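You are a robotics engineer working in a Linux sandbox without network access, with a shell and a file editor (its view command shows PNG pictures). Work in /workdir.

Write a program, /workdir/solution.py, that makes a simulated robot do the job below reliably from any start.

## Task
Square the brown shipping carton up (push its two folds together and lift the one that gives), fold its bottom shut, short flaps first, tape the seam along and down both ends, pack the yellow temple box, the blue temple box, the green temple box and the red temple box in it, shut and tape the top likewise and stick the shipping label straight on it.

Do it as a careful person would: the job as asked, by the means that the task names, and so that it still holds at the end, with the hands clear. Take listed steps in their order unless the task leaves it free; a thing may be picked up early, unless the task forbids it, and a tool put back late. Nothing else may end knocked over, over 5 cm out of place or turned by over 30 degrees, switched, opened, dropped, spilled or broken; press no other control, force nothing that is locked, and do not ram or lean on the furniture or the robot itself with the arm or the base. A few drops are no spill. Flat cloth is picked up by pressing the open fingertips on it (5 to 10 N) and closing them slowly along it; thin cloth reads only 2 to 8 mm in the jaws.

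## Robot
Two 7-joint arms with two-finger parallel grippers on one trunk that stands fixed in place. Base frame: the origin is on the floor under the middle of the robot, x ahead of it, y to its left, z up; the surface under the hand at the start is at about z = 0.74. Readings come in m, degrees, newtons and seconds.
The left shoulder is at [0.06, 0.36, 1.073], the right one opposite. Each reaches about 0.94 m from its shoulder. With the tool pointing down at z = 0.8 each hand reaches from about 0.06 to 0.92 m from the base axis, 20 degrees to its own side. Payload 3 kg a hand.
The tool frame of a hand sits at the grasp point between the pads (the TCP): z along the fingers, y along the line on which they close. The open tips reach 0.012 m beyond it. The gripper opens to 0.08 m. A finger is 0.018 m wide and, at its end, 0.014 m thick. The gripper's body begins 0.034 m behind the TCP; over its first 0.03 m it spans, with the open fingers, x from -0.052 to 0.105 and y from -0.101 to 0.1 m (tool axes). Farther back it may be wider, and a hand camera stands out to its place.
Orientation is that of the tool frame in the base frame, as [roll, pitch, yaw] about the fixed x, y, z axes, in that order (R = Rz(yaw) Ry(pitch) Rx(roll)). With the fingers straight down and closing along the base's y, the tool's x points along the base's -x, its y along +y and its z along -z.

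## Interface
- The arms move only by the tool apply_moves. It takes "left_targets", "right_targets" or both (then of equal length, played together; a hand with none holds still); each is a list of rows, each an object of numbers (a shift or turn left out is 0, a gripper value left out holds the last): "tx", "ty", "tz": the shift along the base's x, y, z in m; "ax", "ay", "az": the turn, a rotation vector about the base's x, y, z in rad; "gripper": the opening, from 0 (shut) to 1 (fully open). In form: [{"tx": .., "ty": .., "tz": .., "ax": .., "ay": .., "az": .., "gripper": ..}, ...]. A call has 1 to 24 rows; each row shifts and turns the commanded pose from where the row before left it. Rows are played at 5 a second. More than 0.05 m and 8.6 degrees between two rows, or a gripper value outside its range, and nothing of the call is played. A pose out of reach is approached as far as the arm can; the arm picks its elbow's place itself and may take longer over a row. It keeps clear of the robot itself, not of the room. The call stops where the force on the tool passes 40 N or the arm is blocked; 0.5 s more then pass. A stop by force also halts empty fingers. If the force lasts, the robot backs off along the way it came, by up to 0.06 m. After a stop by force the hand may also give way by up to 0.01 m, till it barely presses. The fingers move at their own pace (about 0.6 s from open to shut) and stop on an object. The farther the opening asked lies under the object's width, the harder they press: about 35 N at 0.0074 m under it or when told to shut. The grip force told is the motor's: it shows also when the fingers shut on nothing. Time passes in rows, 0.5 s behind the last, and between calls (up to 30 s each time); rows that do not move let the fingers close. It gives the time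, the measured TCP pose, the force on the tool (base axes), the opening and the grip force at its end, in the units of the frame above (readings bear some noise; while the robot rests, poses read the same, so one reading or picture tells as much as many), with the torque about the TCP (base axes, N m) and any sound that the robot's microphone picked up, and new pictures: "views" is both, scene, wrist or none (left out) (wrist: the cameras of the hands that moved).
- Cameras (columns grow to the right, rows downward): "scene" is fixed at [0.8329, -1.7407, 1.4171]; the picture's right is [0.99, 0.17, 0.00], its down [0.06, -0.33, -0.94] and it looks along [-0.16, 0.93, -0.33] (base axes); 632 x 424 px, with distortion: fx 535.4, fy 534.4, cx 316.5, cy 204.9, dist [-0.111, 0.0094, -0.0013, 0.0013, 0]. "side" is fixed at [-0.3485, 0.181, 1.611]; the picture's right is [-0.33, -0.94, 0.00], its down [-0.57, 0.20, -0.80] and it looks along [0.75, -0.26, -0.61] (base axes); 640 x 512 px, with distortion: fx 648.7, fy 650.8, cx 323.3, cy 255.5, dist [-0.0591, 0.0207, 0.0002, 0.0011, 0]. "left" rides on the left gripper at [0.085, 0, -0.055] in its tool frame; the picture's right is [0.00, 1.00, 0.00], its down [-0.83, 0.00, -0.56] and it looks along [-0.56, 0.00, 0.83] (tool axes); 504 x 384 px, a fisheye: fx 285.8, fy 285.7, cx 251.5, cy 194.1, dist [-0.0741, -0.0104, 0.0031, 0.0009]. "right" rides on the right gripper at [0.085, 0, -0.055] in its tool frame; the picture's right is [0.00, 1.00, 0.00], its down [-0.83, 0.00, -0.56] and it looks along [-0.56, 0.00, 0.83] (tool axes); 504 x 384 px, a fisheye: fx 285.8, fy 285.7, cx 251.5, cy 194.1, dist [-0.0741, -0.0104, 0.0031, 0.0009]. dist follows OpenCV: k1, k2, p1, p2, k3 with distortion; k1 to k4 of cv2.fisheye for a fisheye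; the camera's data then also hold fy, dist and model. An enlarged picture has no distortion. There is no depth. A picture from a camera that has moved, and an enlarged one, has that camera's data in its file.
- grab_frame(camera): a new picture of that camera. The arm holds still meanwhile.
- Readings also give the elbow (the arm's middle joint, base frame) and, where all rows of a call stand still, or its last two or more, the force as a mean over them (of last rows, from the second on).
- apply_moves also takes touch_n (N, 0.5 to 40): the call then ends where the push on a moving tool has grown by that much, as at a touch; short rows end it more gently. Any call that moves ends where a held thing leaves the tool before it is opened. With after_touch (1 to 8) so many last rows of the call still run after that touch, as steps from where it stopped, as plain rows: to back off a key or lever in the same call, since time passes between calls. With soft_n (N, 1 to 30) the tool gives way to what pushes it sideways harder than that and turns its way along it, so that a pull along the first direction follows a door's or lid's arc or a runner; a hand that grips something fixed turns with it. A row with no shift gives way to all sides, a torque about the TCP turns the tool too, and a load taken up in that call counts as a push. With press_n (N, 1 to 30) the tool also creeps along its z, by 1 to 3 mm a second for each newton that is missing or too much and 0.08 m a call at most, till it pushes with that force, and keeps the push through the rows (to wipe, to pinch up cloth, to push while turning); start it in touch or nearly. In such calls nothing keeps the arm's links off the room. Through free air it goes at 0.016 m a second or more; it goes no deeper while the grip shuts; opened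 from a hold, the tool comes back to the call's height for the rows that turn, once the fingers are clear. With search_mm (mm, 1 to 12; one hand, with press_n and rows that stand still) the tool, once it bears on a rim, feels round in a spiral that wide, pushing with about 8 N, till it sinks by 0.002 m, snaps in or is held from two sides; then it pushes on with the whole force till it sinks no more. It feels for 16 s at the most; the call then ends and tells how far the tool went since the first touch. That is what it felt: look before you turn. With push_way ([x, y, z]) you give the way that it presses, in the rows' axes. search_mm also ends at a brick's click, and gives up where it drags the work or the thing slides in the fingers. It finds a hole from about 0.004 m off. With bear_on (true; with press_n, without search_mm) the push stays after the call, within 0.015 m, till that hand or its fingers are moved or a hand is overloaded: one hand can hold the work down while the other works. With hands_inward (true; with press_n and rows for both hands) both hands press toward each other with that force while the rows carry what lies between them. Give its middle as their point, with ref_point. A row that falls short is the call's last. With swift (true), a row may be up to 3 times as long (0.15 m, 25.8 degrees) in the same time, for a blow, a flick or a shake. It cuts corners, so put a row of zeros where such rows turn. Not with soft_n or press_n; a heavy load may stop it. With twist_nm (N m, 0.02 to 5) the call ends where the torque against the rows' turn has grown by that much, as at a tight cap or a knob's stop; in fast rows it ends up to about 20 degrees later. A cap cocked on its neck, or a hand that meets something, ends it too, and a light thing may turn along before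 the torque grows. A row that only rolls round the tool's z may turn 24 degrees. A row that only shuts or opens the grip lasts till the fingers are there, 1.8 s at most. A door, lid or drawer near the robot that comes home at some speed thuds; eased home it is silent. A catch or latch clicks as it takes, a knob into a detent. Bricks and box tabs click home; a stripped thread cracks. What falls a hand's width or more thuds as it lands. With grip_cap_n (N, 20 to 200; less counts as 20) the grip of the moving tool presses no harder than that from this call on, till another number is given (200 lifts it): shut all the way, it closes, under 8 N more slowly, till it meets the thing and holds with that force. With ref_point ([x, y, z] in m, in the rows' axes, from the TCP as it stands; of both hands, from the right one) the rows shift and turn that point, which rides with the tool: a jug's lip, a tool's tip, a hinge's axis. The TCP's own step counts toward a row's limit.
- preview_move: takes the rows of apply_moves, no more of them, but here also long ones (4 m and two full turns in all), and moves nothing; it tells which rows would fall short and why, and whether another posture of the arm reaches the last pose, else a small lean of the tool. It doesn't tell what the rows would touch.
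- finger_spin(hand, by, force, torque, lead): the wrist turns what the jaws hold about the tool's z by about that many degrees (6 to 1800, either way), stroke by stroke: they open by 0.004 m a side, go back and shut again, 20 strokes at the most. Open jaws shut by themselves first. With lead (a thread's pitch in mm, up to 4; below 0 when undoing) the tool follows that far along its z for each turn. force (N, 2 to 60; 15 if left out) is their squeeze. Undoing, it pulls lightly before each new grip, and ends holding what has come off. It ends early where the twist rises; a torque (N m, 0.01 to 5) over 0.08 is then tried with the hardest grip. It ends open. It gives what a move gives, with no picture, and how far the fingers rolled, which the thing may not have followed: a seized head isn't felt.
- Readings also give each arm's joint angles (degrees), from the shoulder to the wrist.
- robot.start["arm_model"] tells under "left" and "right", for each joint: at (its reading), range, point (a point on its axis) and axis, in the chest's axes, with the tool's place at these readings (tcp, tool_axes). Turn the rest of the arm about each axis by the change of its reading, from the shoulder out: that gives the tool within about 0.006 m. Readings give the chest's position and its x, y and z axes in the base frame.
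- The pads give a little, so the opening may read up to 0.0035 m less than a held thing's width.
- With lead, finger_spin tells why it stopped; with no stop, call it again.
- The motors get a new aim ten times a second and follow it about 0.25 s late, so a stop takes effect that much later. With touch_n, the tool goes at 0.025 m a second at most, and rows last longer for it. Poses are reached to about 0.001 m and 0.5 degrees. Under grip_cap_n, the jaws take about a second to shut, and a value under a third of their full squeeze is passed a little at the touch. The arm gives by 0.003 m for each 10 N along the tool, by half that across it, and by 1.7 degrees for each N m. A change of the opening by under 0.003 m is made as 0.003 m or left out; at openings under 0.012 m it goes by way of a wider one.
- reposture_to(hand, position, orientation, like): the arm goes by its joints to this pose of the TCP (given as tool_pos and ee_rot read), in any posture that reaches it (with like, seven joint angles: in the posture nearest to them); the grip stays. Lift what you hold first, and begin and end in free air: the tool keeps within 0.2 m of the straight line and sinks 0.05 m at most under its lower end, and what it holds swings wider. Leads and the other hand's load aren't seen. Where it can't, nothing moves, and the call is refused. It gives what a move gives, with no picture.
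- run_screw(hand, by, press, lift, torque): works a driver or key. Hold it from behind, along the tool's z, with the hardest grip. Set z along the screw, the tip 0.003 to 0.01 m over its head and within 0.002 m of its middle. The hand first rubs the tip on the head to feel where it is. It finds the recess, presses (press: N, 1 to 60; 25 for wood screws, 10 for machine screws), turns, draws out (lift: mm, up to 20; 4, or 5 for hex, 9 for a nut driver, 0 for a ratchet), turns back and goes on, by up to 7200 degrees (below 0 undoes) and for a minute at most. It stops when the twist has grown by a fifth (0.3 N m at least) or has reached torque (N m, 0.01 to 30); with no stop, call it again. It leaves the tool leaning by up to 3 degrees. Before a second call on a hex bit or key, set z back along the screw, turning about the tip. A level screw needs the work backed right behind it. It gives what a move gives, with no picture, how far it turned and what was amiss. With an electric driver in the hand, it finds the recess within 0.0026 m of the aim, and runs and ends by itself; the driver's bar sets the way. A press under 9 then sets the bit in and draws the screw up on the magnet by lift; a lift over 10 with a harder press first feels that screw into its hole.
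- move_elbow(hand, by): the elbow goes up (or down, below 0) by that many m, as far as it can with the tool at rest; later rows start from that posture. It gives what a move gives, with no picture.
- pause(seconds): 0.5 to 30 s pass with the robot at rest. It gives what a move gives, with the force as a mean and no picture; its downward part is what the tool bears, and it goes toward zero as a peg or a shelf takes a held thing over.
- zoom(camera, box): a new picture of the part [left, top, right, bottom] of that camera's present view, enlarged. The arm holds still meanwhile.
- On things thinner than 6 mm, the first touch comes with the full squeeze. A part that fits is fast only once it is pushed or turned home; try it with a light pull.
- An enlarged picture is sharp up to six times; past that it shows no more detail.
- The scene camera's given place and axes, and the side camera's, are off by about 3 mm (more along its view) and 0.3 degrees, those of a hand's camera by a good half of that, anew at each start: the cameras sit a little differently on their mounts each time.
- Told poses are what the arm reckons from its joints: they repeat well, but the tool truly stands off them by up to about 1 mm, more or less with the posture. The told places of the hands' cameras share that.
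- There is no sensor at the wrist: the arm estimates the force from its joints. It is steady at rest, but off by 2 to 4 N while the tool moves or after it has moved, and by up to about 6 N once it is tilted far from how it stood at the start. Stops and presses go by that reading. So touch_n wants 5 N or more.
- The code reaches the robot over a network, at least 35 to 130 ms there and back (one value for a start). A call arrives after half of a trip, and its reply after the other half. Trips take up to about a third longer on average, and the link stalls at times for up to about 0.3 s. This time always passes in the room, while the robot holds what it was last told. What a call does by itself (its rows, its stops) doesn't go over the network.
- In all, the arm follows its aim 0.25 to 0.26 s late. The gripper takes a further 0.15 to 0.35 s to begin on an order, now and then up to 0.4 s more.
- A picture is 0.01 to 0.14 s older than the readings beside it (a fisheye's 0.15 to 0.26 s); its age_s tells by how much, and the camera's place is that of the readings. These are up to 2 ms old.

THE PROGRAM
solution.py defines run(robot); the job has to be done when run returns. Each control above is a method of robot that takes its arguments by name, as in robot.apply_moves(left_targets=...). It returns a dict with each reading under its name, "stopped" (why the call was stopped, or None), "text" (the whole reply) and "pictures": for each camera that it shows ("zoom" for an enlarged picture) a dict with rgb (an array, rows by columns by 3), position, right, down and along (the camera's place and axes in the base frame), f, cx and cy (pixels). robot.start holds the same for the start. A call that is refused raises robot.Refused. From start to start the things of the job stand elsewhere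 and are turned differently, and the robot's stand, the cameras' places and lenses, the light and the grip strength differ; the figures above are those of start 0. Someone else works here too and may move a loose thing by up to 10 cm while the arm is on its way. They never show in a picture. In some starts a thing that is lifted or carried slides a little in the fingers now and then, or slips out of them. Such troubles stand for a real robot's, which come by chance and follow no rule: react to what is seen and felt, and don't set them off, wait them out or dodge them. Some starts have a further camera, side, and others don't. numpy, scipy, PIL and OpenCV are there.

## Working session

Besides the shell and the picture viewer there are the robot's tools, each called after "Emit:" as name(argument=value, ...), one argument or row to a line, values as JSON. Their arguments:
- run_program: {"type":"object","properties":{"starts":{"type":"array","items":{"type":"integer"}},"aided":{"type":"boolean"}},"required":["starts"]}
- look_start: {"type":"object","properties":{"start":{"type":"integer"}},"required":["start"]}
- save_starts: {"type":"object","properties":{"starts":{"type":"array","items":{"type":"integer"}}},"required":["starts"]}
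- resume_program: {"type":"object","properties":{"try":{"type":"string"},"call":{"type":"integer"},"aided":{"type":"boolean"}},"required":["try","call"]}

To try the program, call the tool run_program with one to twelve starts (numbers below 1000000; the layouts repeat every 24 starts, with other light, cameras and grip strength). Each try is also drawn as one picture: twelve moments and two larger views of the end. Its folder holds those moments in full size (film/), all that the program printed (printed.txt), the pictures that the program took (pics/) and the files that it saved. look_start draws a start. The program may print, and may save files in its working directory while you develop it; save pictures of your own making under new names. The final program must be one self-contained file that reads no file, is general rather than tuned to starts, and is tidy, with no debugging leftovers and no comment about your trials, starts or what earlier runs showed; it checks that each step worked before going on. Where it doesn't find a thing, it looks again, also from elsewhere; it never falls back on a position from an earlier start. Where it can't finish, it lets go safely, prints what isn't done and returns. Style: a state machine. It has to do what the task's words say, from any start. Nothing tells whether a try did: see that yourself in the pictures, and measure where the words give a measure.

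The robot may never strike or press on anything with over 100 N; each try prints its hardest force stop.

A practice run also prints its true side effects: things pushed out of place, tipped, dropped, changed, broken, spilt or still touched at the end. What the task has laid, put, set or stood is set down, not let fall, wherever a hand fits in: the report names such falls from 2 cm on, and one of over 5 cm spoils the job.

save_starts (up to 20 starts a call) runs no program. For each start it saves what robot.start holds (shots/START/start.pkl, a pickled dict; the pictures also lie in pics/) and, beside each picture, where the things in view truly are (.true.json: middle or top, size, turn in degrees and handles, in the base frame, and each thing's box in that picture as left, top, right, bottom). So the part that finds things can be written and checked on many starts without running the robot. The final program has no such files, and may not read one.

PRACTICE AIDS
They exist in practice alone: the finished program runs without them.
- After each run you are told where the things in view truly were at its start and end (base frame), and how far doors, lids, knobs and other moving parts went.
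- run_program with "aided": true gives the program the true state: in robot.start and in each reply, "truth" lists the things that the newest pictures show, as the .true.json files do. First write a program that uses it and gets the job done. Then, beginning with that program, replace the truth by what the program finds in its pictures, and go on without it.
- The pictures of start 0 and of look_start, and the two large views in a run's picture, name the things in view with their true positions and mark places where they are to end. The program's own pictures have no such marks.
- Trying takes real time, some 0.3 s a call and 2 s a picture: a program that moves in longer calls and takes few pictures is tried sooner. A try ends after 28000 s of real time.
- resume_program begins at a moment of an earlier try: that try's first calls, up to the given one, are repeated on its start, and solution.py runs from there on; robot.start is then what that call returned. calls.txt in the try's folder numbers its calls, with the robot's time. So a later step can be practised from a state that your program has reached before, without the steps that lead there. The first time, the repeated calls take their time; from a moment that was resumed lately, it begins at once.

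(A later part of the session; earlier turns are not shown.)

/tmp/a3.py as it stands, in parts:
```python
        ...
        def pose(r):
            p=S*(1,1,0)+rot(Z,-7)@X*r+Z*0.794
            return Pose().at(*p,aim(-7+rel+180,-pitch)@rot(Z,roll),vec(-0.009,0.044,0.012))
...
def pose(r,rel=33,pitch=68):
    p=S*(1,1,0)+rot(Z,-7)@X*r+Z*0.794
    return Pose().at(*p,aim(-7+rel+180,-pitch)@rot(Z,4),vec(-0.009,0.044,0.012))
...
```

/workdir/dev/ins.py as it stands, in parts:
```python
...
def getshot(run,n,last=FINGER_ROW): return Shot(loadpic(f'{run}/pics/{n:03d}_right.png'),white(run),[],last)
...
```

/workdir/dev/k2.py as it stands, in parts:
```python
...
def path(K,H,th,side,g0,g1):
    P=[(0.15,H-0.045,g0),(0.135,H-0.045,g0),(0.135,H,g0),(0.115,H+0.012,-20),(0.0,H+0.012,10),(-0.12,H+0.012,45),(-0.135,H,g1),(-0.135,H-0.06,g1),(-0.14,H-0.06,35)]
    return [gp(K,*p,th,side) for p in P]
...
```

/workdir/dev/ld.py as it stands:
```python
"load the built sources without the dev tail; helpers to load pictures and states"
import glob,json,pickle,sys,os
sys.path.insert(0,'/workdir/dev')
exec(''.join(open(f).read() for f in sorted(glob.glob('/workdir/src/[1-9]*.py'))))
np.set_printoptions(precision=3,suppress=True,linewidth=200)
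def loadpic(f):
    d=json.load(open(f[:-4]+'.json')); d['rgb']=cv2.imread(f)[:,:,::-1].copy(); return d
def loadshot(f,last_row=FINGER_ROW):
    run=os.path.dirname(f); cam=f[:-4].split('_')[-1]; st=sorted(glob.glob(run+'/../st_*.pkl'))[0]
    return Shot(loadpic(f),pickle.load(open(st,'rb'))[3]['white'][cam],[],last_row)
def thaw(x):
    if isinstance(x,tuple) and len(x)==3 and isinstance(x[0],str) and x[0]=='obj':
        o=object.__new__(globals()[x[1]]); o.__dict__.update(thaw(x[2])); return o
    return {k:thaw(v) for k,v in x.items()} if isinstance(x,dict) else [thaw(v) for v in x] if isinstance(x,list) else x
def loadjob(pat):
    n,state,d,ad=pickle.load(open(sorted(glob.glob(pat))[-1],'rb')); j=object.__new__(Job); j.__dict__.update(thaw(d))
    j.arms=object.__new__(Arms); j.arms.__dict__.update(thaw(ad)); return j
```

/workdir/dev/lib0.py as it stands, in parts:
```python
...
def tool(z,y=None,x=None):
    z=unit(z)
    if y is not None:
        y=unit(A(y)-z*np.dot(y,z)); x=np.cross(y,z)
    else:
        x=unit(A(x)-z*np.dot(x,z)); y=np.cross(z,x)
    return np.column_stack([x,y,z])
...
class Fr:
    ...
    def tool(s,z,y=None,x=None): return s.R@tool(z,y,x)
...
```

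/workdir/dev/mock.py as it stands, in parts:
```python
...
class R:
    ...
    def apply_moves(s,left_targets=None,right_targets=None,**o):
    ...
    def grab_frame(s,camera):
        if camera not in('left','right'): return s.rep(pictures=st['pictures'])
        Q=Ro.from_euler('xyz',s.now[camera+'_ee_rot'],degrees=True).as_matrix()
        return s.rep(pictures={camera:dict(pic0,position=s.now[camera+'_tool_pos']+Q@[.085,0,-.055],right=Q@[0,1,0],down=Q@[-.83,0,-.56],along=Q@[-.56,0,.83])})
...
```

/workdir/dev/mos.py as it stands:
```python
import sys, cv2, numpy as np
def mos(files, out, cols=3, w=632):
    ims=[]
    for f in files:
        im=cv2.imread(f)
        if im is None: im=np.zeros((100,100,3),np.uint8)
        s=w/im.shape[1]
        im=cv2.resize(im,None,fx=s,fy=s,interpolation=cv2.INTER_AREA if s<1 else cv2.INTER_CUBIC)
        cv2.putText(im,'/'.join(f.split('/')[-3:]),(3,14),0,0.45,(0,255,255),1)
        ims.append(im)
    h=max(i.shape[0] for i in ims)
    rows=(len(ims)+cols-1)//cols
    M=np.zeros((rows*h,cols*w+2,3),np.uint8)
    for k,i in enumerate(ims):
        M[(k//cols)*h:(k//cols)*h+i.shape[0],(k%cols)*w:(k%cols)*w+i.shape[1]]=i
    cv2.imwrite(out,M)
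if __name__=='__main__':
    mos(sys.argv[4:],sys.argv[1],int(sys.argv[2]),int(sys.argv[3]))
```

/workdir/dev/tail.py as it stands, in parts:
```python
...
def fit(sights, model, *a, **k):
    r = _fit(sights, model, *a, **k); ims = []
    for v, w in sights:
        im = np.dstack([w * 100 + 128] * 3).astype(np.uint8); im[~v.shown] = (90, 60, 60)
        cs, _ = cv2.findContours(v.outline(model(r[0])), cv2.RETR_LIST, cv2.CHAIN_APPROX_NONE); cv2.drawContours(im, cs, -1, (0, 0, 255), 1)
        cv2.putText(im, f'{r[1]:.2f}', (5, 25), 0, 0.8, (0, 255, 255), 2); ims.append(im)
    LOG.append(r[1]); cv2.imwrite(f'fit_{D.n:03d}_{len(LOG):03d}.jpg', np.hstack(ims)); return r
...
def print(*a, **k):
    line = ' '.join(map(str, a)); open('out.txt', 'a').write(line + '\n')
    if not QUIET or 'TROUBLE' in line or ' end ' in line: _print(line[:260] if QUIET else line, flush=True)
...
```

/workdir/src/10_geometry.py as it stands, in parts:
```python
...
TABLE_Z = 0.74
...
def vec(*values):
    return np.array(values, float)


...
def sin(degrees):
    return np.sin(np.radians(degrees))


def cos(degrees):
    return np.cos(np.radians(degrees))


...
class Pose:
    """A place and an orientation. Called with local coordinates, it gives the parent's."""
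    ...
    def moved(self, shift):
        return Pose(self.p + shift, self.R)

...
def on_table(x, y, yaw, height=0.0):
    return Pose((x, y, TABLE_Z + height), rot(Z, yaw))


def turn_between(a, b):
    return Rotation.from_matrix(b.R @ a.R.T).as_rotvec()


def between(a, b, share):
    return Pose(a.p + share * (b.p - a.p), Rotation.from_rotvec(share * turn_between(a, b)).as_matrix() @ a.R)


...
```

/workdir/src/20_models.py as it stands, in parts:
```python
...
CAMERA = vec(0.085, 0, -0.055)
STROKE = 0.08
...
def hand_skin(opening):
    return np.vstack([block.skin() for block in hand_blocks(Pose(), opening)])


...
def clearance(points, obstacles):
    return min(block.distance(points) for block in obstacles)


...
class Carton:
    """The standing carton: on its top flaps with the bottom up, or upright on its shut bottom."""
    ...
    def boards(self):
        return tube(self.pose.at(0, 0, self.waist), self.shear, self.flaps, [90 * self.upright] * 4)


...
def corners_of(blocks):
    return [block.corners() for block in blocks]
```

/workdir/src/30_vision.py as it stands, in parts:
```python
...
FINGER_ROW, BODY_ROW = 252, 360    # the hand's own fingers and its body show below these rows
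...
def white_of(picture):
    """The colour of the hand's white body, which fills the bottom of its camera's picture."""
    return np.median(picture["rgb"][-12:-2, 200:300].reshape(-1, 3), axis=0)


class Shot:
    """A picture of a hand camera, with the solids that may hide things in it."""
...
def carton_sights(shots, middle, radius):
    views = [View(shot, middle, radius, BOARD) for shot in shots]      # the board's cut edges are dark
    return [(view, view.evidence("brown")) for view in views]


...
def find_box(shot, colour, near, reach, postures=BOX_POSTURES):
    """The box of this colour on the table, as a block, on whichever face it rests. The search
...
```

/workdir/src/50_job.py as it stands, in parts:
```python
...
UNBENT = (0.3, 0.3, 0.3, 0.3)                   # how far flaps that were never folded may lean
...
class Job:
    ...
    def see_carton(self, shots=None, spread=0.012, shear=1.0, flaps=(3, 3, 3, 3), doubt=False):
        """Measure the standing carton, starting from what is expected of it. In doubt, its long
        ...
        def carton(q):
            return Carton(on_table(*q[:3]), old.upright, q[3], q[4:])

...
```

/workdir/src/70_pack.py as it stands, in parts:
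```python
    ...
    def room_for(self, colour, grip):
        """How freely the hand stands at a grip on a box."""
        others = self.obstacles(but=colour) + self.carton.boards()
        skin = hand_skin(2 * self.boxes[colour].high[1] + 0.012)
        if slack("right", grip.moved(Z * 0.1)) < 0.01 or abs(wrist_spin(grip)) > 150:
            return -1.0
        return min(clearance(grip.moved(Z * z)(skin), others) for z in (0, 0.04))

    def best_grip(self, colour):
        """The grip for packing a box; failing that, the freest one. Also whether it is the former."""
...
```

View /tmp/m.png

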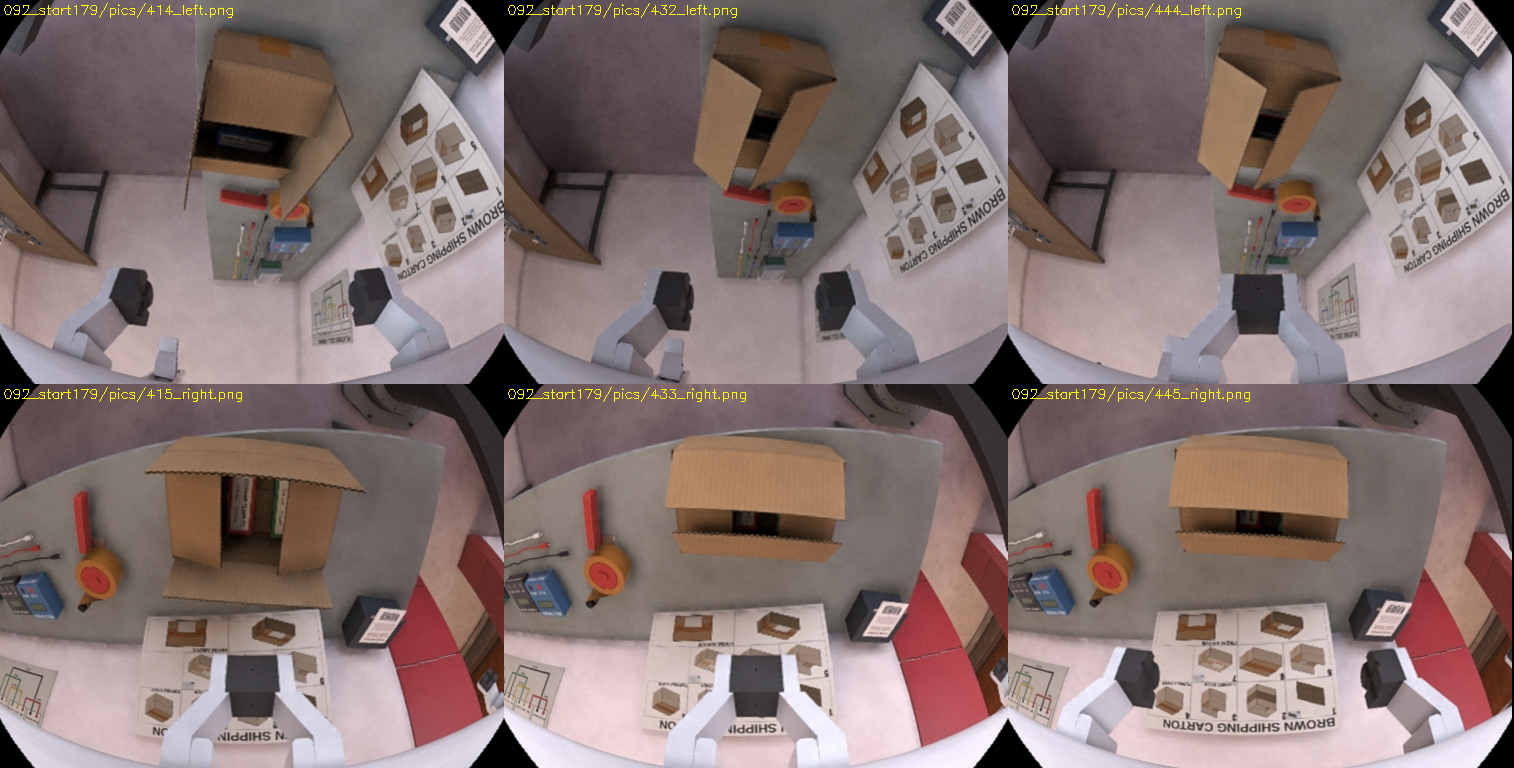

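```bash
cd /workdir; cat > /tmp/c1.py <<'EOF'
import glob,re,os
for f in sorted(glob.glob('runs/08[5-9]*/st_*_fold_long_flaps.pkl')+glob.glob('runs/09*/st_*_fold_long_flaps.pkl')):
    d=os.path.dirname(f); n=int(f.split('st_')[-1][:3]); L={}
    for l in open(d+'/log.txt'):
        if l[0].isdigit(): L[int(l.split()[0])]=l
    def F(k,h):
        m=re.search(h+r'\[(\S+) (\S+) (\S+)\] F\[(\S+) (\S+) (\S+)\]',L.get(k,'')); return m and f"{m[6]}"
    print(d[5:],n,'U' if n>260 else 'd',' '.join(str(F(n+k,'r') or '')+('/'+F(n+k,'l') if F(n+k,'l') else '') for k in range(1,14)))
EOF
python3 /tmp/c1.py | grep " U " | tail -32;  python3 /tmp/c1.py | grep " d " | tail -8
```

```text
085_start120 359 U 0/1 1 3 /2 /10 -1 0 5 8 /1 /19 1 -1
085_start122 357 U -2/1 1 3 /-2 /8 -1 1 4 6 /1 /15 -1 -2
085_start123 354 U -2/2 -2 1 /2 /10 -3 -0 4 4 /2 /20 -2 -3
085_start124 339 U -1/2 -1 2 /0 /8 -1 -1 4 8 /-0 /18 -1 0
085_start125 351 U 1/2 1 3 /-1 /10 0 0 4 10 /1 /17 -0 -0
085_start127 342 U 0/2 3 5 /2 /10 -1 3 8 8 /2 /21 1 2
085_start129 339 U -1/-1 -1 1 /-2 /10 -1 -2 3 3 /-0 /19 -1 -1
085_start133 342 U 0/-2 1 3 /-4 /5 -1 0 4 9 /-2 /15 0 -1
085_start139 348 U -0/-0 -1 4 /-1 /7 -2 1 6 6 /0 /18 -1 -0
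085_start141 280 U 3/-2 2 19 /-1 /6 2 3 2 7 /-2 /15 1 2
085_start143 355 U 0/-1 2 4 /-1 /9 1 1 5 11 /-1 /19 -1 1
089_start145 270 U -2/-1 1 15 /-1 /5 0 0 0 4 /-1 /13 -1 -1
089_start145 563 U 0/-2 -1 3 /-2 /6 -1 -0 5 4 /-2 /14 -1 1
089_start152 376 U 1/0 1 4 /-1 /9 -1 0 5 7 /-1 /19 -1 0
089_start154 387 U 1/-2 1 4 /3 /9 2 2 7 7 /2 /16 0 1
089_start155 389 U 0/-3 -0 4 /-3 /6 -0 2 4 5 /-4 /15 0 -1
089_start156 371 U -2/0 -2 2 /0 /8 -2 -1 3 4 /0 /20 -1 -2
089_start159 374 U -1/1 0 1 /3 /11 -1 -1 5 7 /2 /23 0 -0
089_start160 367 U -0/2 0 3 /0 /9 -2 1 4 7 /-1 /18 -2 -1
089_start162 359 U 0/3 -0 3 /3 /8 -2 0 4 7 /3 /19 -2 -1
089_start164 384 U -1/-0 0 3 /-1 /8 -1 0 5 7 /-1 /16 -1 1
089_start166 348 U 0/-2 -0 3 /-0 /6 -1 0 4 7 /-3 /16 -1 -0
090_start144 275 U -2/-0 -1 16 /0 /7 -0 -1 0 5 /0 /15 -0 1
090_start144 332 U -1/-0 1 17 /0 /9 -0 1 1 4 /-0 /18 -1 -1
096_start175 348 U 0/-2 0 4 /-3 /5 -1 -0 4 9 /-3 /14 0 -0
096_start179 365 U -1/-2 0 2 /1 /6 1 -1 2 11 /-2 /15 -1 -2
097_start30 473 U 2/2 1 4 /2 /9 1 3 6 11 /2 /18 2 2
090_start144 218 d -0/-1 -0 18 /0 /10 -1 0 1 5 /-1 /18 1 -0
094_start30 70 d -1/1 1 5 /2 /10 1 1 5 10 /1 /17 1 2
094_start30 103 d 2/1 3 16 /1 /8 2 1 4 7 /2 /16 2 1
094_start30 160 d 2/1 1 15 /0 /8 -1 1 4 6 /1 /16 2 0
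096_start175 70 d -0/-2 -0 2 /-3 /5 -2 -1 3 5 /-2 /15 -1 -1
096_start179 70 d -2/-1 -3 2 /-1 /6 -1 -3 2 5 /-1 /15 -1 -3
096_start30 71 d 1/1 2 5 /1 /9 0 1 5 11 /1 /15 -1 2
096_start30 186 d 1/-0 3 17 /-1 /9 0 -0 3 10 /1 /15 0 -0
```

```bash
cd /workdir; cat > dev/calls.py <<'EOF'
import sys,glob,os
d=sys.argv[1]; a,b=int(sys.argv[2]),int(sys.argv[3])
pics=sorted(os.path.basename(f)[:-4] for f in glob.glob(d+'/pics/*.png') if not os.path.basename(f).startswith('000'))
t0=0;k=0;cur=0;o=[]
for l in open(d+'/calls.txt'):
    w=l.split()
    if not w[0].isdigit(): continue
    t=float(w[1]); tag=''
    if w[3]=='grab_frame': tag=pics[k]; cur=int(tag[:3]); k+=1
    if a<=cur<=b: o.append(f"{w[0]}:{tag or ('' if w[3]=='apply_moves' else w[3][:3])}{'' if tag else format(t-t0,'.1f')}")
    t0=t
print(' '.join(o))
EOF
python3 dev/calls.py runs/092_start179 415 462; python3 dev/calls.py runs/092_start175 240 330; ls runs/092_start175/pics/*.png | sed 's/.*\///' | tr '\n' ' ' | cut -c 400-1100
```

```text
367:415_right 368:5.2 369:1.6 370:1.5 371:2.2 372:4.0 373:1.5 374:2.4 375:5.3 376:1.4 377:2.3 378:1.7 379:3.4 380:rep3.7 381:rep1.3 382:2.8 383:432_left 384:433_right 385:rep7.1 386:rep1.0 387:3.0 388:1.6 389:1.7 390:3.5 391:rep2.6 392:rep1.2 393:2.7 394:444_left 395:445_right 396:rep9.3 397:rep1.9 398:3.7 399:1.5 400:1.6 401:2.2 402:3.9 403:1.6 404:2.3 405:5.4 406:1.4 407:2.2 408:1.7 409:1.0 410:1.7 411:462_right 412:3.6
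204:241_right 205:4.6 206:243_right 207:3.8 208:245_right 209:4.1 210:1.7 211:1.6 212:1.3 213:2.0 214:2.5 215:253_right 216:5.3 217:255_right 218:4.6 219:1.3 220:2.2 221:259_right 222:3.7 223:261_right 224:3.8 225:1.4 226:2.1 227:266_right 228:3.7 229:268_right 230:4.6 231:270_right 232:4.5 233:1.7 234:1.7 235:1.4 236:1.8 237:1.4 238:1.7 239:1.2 240:1.1 241:1.5 242:2.8 243:283_right 244:4.5 245:285_right 246:3.8 247:287_right 248:2.8 249:1.8 250:1.4 251:1.4 252:2.1 253:2.6 254:295_right 255:3.4 256:5.4 257:1.5 258:4.2 259:1.4 260:1.1 261:1.4 262:2.1 263:1.6 264:1.5 265:1.8 266:1.7 267:2.3 268:1.4 269:311_right 270:5.6 271:313_right 272:3.9 273:315_right 274:3.6 275:1.8 276:1.6 277:1.3 278:2.2 279:3.2 280:323_right 281:3.1 282:5.4 283:1.5 284:4.2 285:0.9 286:1.1 287:1.9 288:2.1 289:1.6 290:1.3 291:1.5 292:1.6 293:2.3 294:1.4
left.png 211_left.png 212_right.png 235_left.png 236_right.png 241_right.png 243_right.png 245_right.png 253_right.png 255_right.png 259_right.png 261_right.png 266_right.png 268_right.png 270_right.png 283_right.png 285_right.png 287_right.png 295_right.png 311_right.png 313_right.png 315_right.png 323_right.png 339_right.png 341_right.png 344_right.png 352_right.png 368_right.png 371_right.png 373_right.png 380_right.png 390_right.png 392_left.png 393_right.png 410_left.png 411_right.png 423_left.png 424_right.png 434_left.png 435_right.png 449_right.png 451_right.png 454_right.png 458_right.png 465_right.png 510_right.png 529_right.png 539_left.png 540_right.png 542_right.png 548_right.png
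```

```bash
cd /workdir; cat > /tmp/c2.py <<'EOF'
import sys; sys.path.insert(0,'/workdir/dev')
from ins import *
run='runs/092_start179'
def sh(n): cam=n.split('_')[1]; return Shot(loadpic(f'{run}/pics/{n}.png'),white_of(loadpic(f'{run}/pics/000_{cam}.png')),[],FINGER_ROW)
def aimpt(s,d):
    R=s.pose.R; tool=R@np.array([[0,1,0],[-.83,0,-.56],[-.56,0,.83]]); return s.pose.p+tool@(d*vec(-sin(20),0,cos(20)))
for a,b,fl in (('404_left','405_right',(0,70,0,0)),('414_left','415_right',(0,70,0,70)),('432_left','433_right',(55,87,55,87)),('444_left','445_right',(55,87,55,87))):
    L,R=sh(a),sh(b); p=aimpt(R,0.42); c=Carton(on_table(*p[:2],-54),True,91,fl)
    sights=carton_sights([L,R],c.pose(0,0,0.07),0.27)
    f,s=fit(sights,lambda q: corners_of(Carton(on_table(*q[:3]),True,q[3],q[4:]).boards()),(*p[:2],-54,91,*fl),(0.01,0.01,3,1,5,5,5,5),pull=vec(0,0,0,40,40,40,40,40))
    print(a,'aim',p,aimpt(L,0.46),'fit',f,round(s,2))
EOF
python3 /tmp/c2.py; python3 dev/mos.py /tmp/m.png 4 420 runs/092_start175/pics/{243,245,253,255,259,261,266,268}_right.png
```

```text
404_left aim [ 0.607 -0.25   0.823] [ 0.608 -0.252  0.824] fit [  0.607  -0.253 -54.916  91.795   0.512  69.97   -0.4    -0.11 ] 0.76
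414_left aim [ 0.608 -0.252  0.823] [ 0.607 -0.253  0.824] fit [  0.607  -0.252 -54.986  91.354   0.432  70.174  -0.448  70.667] 0.7
432_left aim [ 0.607 -0.254  0.842] [ 0.607 -0.252  0.844] fit [  0.606  -0.254 -54.543  91.544  51.572  86.332  52.197  87.481] 0.91
444_left aim [ 0.608 -0.252  0.843] [ 0.607 -0.254  0.845] fit [  0.606  -0.253 -54.438  91.667  51.578  87.516  52.153  87.28 ] 0.92
```

View /tmp/m.png

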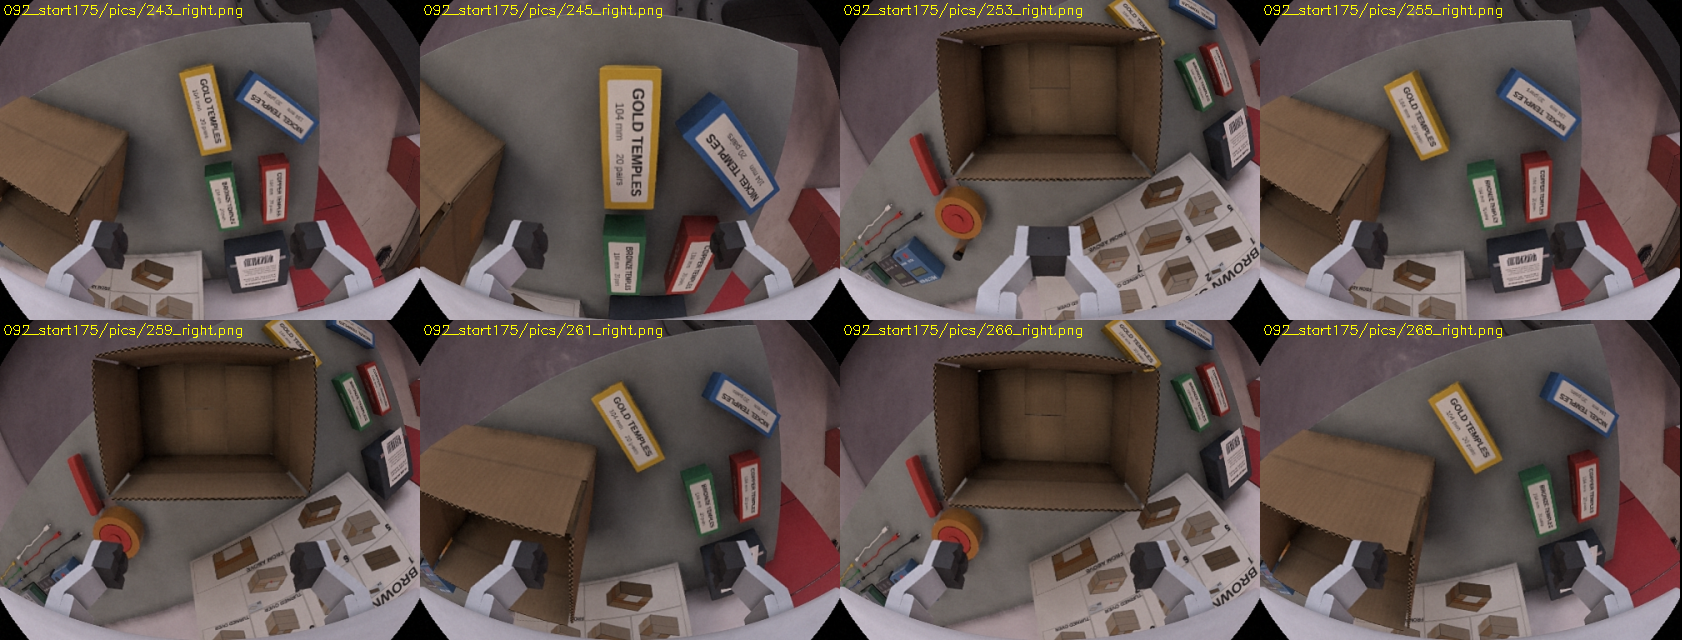

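```bash
cd /workdir; cat > /tmp/c3.py <<'EOF'
import sys; sys.path.insert(0,'/workdir/dev')
from ins import *
run='runs/092_start175'; j=loadjob(sorted(glob.glob('runs/096_start175/st_*_pick_box.pkl'))[0])
def tool(s):
    R=s.pose.R@np.array([[0,1,0],[-.83,0,-.56],[-.56,0,.83]]); U,_,V=np.linalg.svd(R); R=U@V; return Pose(s.pose.p-R@CAMERA,R)
for a,b in ((253,255),(259,261),(266,268)):
    s=getshot(run,a); j.see_carton([s],spread=0.02,flaps=UNBENT); s=getshot(run,b,BODY_ROW)
    for c in j.boxes: j.boxes[c]=find_box(s,c,j.boxes[c].pose,0.2) or j.boxes[c]
    g,final=j.best_grip('yellow'); A,B=tool(s),g.moved(Z*0.1)
    print(j.carton.pose.p,round(j.carton.pose.yaw),final,'room',round(j.room_for('yellow',g),3),'z',A.p[2]-TABLE_Z,'turn',np.degrees(np.linalg.norm(turn_between(A,B))).round(),[round(1000*clearance(between(A,B,t)(hand_skin(STROKE)),j.carton.boards())) for t in np.linspace(0,1,9)])
EOF
python3 /tmp/c3.py
cat > solution.py <<'EOF'
import numpy as np
def run(robot):
    def show(r):
        print(np.round(r['left_tool_pos'],4), np.round(r['left_ft_force']), r['left_width'], np.round(r['right_tool_pos'],4), np.round(r['right_ft_force']), r.get('stopped'),
              [(t['name'].replace('brown shipping carton ',''), round(t['now'],1), round(t['centre'][2],4)) for t in r.get('truth',[]) if 'now' in t and 'top' in t['name']])
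    show(robot.pause(seconds=0.5))
    for dz in (-0.014,-0.007,-0.004,-0.004,-0.003,-0.003,-0.003):
        r=robot.apply_moves(left_targets=[{'tz':dz}]); show(r)
    r=robot.grab_frame(camera='left'); r=robot.grab_frame(camera='right'); r=robot.grab_frame(camera='side')
    print([(t['name'],np.round(t['centre'],4),t.get('tilt')) for t in r['truth'] if 'box' in t['name'] or t['name']=='brown shipping carton'])
EOF
```

```text
[ 0.666 -0.268  0.74 ] -78 False room -0.001 z 0.25728302751786014 turn 22.0 [94, 77, 61, 47, 30, 17, 6, -1, -2]
[ 0.666 -0.271  0.74 ] -77 False room -0.001 z 0.25697731640208243 turn 38.0 [62, 48, 36, 28, 27, 22, 8, 0, -1]
[ 0.677 -0.269  0.74 ] -80 False room 0.005 z 0.2545943451323378 turn 38.0 [70, 58, 49, 44, 38, 24, 11, 7, 7]
```

Emit:
resume_program(
  try="092_start179",
  call=377,
  aided=true,
)

```text
start 179: the program ran to its end; ended at 761 s after 11 calls; force stops 0; side effects: ship carton back top is still touched; ship carton front top is still touched; picture: runs/098_start179/film.png
truly, at the start (base frame, m): brown shipping carton middle [0.6, -0.248, 0.742], turned -35.0 degrees; yellow temple box middle [0.459, -0.131, 0.757], turned 36.0 degrees; brown shipping carton inside top [0.574, -0.285, 0.828], turned -35.0 degrees; blue temple box middle [0.405, -0.039, 0.757], turned 21.0 degrees; green temple box middle [0.549, 0.019, 0.757], turned 18.0 degrees; red temple box middle [0.708, -0.022, 0.757], turned -27.0 degrees; shipping label middle [0.628, 0.159, 0.815], turned -59.0 degrees; brown shipping carton left bottom flap middle [0.519, -0.301, 0.749], turned to 0.0 degrees (shut 90.0, open 0.0); brown shipping carton front bottom flap middle [0.546, -0.325, 0.742], turned to 0.0 degrees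 (shut 90.0, open 0.0); brown shipping carton left wall middle [0.571, -0.228, 0.749], turned to 2.0 degrees (shut 90.0, open 0.0); brown shipping carton back bottom flap middle [0.684, -0.423, 0.752], turned to 0.0 degrees (shut 90.0, open 0.0); brown shipping carton back wall middle [0.739, -0.347, 0.752], turned to 178.0 degrees (shut 90.0, open 0.0); brown shipping carton left top flap middle [0.623, -0.155, 0.749], turned to 0.0 degrees (shut 90.0, open 0.0); brown shipping carton right bottom flap middle [0.715, -0.44, 0.745], turned to -0.0 degrees (shut 90.0, open 0.0); brown shipping carton front top flap middle [0.654, -0.172, 0.742], turned to 0.0 degrees (shut 90.0, open 0.0); brown shipping carton right wall middle [0.767, -0.367, 0.745], turned to 2.0 degrees (shut 90.0, open 0.0)
truly, at the end (base frame, m): brown shipping carton middle [0.676, -0.199, 0.792], turned -54.0 degrees; shipping label middle [0.628, 0.159, 0.815], turned -59.0 degrees; brown shipping carton left top flap middle [0.563, -0.187, 0.839], turned to 90.0 degrees (shut 90.0, open 0.0); brown shipping carton right top flap middle [0.652, -0.316, 0.839], turned to 90.0 degrees (shut 90.0, open 0.0); brown shipping carton back top flap middle [0.574, -0.28, 0.843], turned to 90.3 degrees (shut 90.0, open 0.0); brown shipping carton front top flap middle [0.641, -0.224, 0.843], turned to 90.3 degrees (shut 90.0, open 0.0); brown shipping carton left wall middle [0.536, -0.153, 0.792], turned to 87.9 degrees (shut 90.0, open 0.0); brown shipping carton right wall middle [0.678, -0.351, 0.792], turned to 87.9 degrees (shut 90.0, open 0.0); brown shipping carton back wall middle [0.539, -0.305, 0.792], turned to 92.1 degrees (shut 90.0, open 0.0); brown shipping carton left bottom flap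 middle [0.563, -0.187, 0.745], turned to 89.7 degrees (shut 90.0, open 0.0); red tape gun middle [0.924, -0.427, 0.769], turned 28.0 degrees; carton leaflet middle [0.917, -0.051, 0.888], turned -45.0 degrees; label feeder middle [0.651, 0.173, 0.777], turned -59.0 degrees
truly, parts that move: brown shipping carton left bottom flap turns from 90 (shut) to 0 (open) degrees: 0 at the start, -0.3 to 131.7 on the way, 89.7 at the end; brown shipping carton front bottom flap turns from 90 (shut) to 0 (open) degrees: 0 at the start, -1.3 to 90.3 on the way, 90 at the end; brown shipping carton left wall turns from 90 (shut) to 0 (open) degrees: 2 at the start, 2 to 131.3 on the way, 87.9 at the end; brown shipping carton back bottom flap turns from 90 (shut) to 0 (open) degrees: 0 at the start, -5.2 to 90.3 on the way, 90 at the end; brown shipping carton back wall turns from 90 (shut) to 0 (open) degrees: 178 at the start, 48.7 to 178 on the way, 92.1 at the end; brown shipping carton left top flap turns from 90 (shut) to 0 (open) degrees: 0 at the start, -0.2 to 131.5 on the way, 90 at the end; brown shipping carton right bottom flap turns from 90 (shut) to 0 (open) degrees: -0 at the start, -0.2 to 131.7 on the way, 89.7 at the end; brown shipping carton front top flap turns from 90 (shut) to 0 (open) degrees: 0 at the start, -1.9 to 90.3 on the way, 90.3 at the end
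[ 0.5479 -0.1674  0.8879] [ 1.  1. -1.] 0.0479 [ 0.6292 -0.2862  0.8568] [-5. -2.  9.] None [('right top flap', 90.0, 0.839), ('left top flap', 90.0, 0.839), ('back top flap', 90.3, 0.843), ('front top flap', 90.3, 0.843)]
[ 0.5483 -0.168   0.8739] [ 1.  0. -0.] 0.0479 [ 0.6292 -0.2862  0.8568] [-6. -2.  9.] None [('right top flap', 90.0, 0.839), ('left top flap', 90.0, 0.839), ('back top flap', 90.3, 0.843), ('front top flap', 90.3, 0.843)]
[ 0.5476 -0.1679  0.867 ] [1. 1. 0.] 0.0479 [ 0.6292 -0.2862  0.8568] [-5. -2.  9.] None [('left top flap', 90.0, 0.839), ('right top flap', 90.0, 0.839), ('back top flap', 90.3, 0.843), ('front top flap', 90.3, 0.843)]
[ 0.5473 -0.1681  0.8631] [2. 0. 0.] 0.0479 [ 0.6293 -0.2862  0.8568] [-5. -2.  8.] None [('left top flap', 90.0, 0.839), ('right top flap', 90.0, 0.839), ('back top flap', 90.3, 0.843), ('front top flap', 90.3, 0.843)]
[ 0.5479 -0.1679  0.8593] [ 3. -0.  3.] 0.0479 [ 0.6293 -0.2862  0.8568] [-5. -2.  8.] None [('left top flap', 90.0, 0.839), ('right top flap', 90.0, 0.839), ('back top flap', 90.3, 0.843), ('front top flap', 90.3, 0.843)]
[ 0.5477 -0.1678  0.8591] [2. 0. 8.] 0.0479 [ 0.6293 -0.2862  0.8568] [-4. -2.  8.] None [('left top flap', 90.0, 0.839), ('right top flap', 90.0, 0.839), ('back top flap', 90.3, 0.843), ('front top flap', 90.3, 0.843)]
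[ 0.5477 -0.1677  0.859 ] [ 0.  2. 14.] 0.0479 [ 0.6293 -0.2862  0.8568] [-4. -2.  8.] None [('left top flap', 90.0, 0.839), ('right top flap', 90.0, 0.839), ('back top flap', 90.3, 0.843), ('front top flap', 90.3, 0.843)]
[ 0.5477 -0.1677  0.8589] [ 0.  3. 17.] 0.0479 [ 0.6293 -0.2862  0.8568] [-4. -2.  8.] None [('left top flap', 90.0, 0.839), ('right top flap', 90.0, 0.839), ('back top flap', 90.3, 0.843), ('front top flap', 90.3, 0.843)]
[('brown shipping carton', array([ 0.676, -0.199,  0.792]), 90), ('yellow temple box', array([ 0.561, -0.163,  0.764]), 0), ('blue temple box', array([ 0.674, -0.321,  0.764]), 0), ('green temple box', array([ 0.586, -0.197,  0.764]), 0), ('red temple box', array([ 0.63 , -0.258,  0.762]), 5)]
```

```bash
cd /workdir && ls && wc -l src/* && cat build.sh && ls hist | tail -5 && ls runs | tail -8
```

```text
__pycache__
build.sh
dev
hist
pics
runs
shots
solution.py
src
start0
   134 src/10_geometry.py
   191 src/20_models.py
   315 src/30_vision.py
   117 src/40_arms.py
   357 src/50_job.py
   394 src/60_tape.py
   325 src/70_pack.py
   105 src/80_label.py
   105 src/90_run.py
  2043 total
#!/bin/bash
# build.sh [resume_try call] ; env STOP, START ; FINAL=1 for the clean file
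cd /workdir; cat src/[1-9]*.py > solution.py
if [ -z "$FINAL" ]; then
  cat dev/tail.py >> solution.py
  R=""; if [ -n "$1" ]; then R=$(ls /workdir/runs/$1*/st_$(printf %03d $2)_*.pkl | tail -1); fi
  echo "RESUME='$R'; STOP='$STOP'; START='$START'; QUIET=bool('$Q')" >> solution.py; echo "resume=$R"
  [ -f dev/exp.py ] && cat dev/exp.py >> solution.py
fi
python3 -m py_compile solution.py && wc -l solution.py
src_083
src_085
src_089
src_092
src_094
093_start6
094_start30
095_start30
096_start175
096_start179
096_start30
097_start30
098_start179
```

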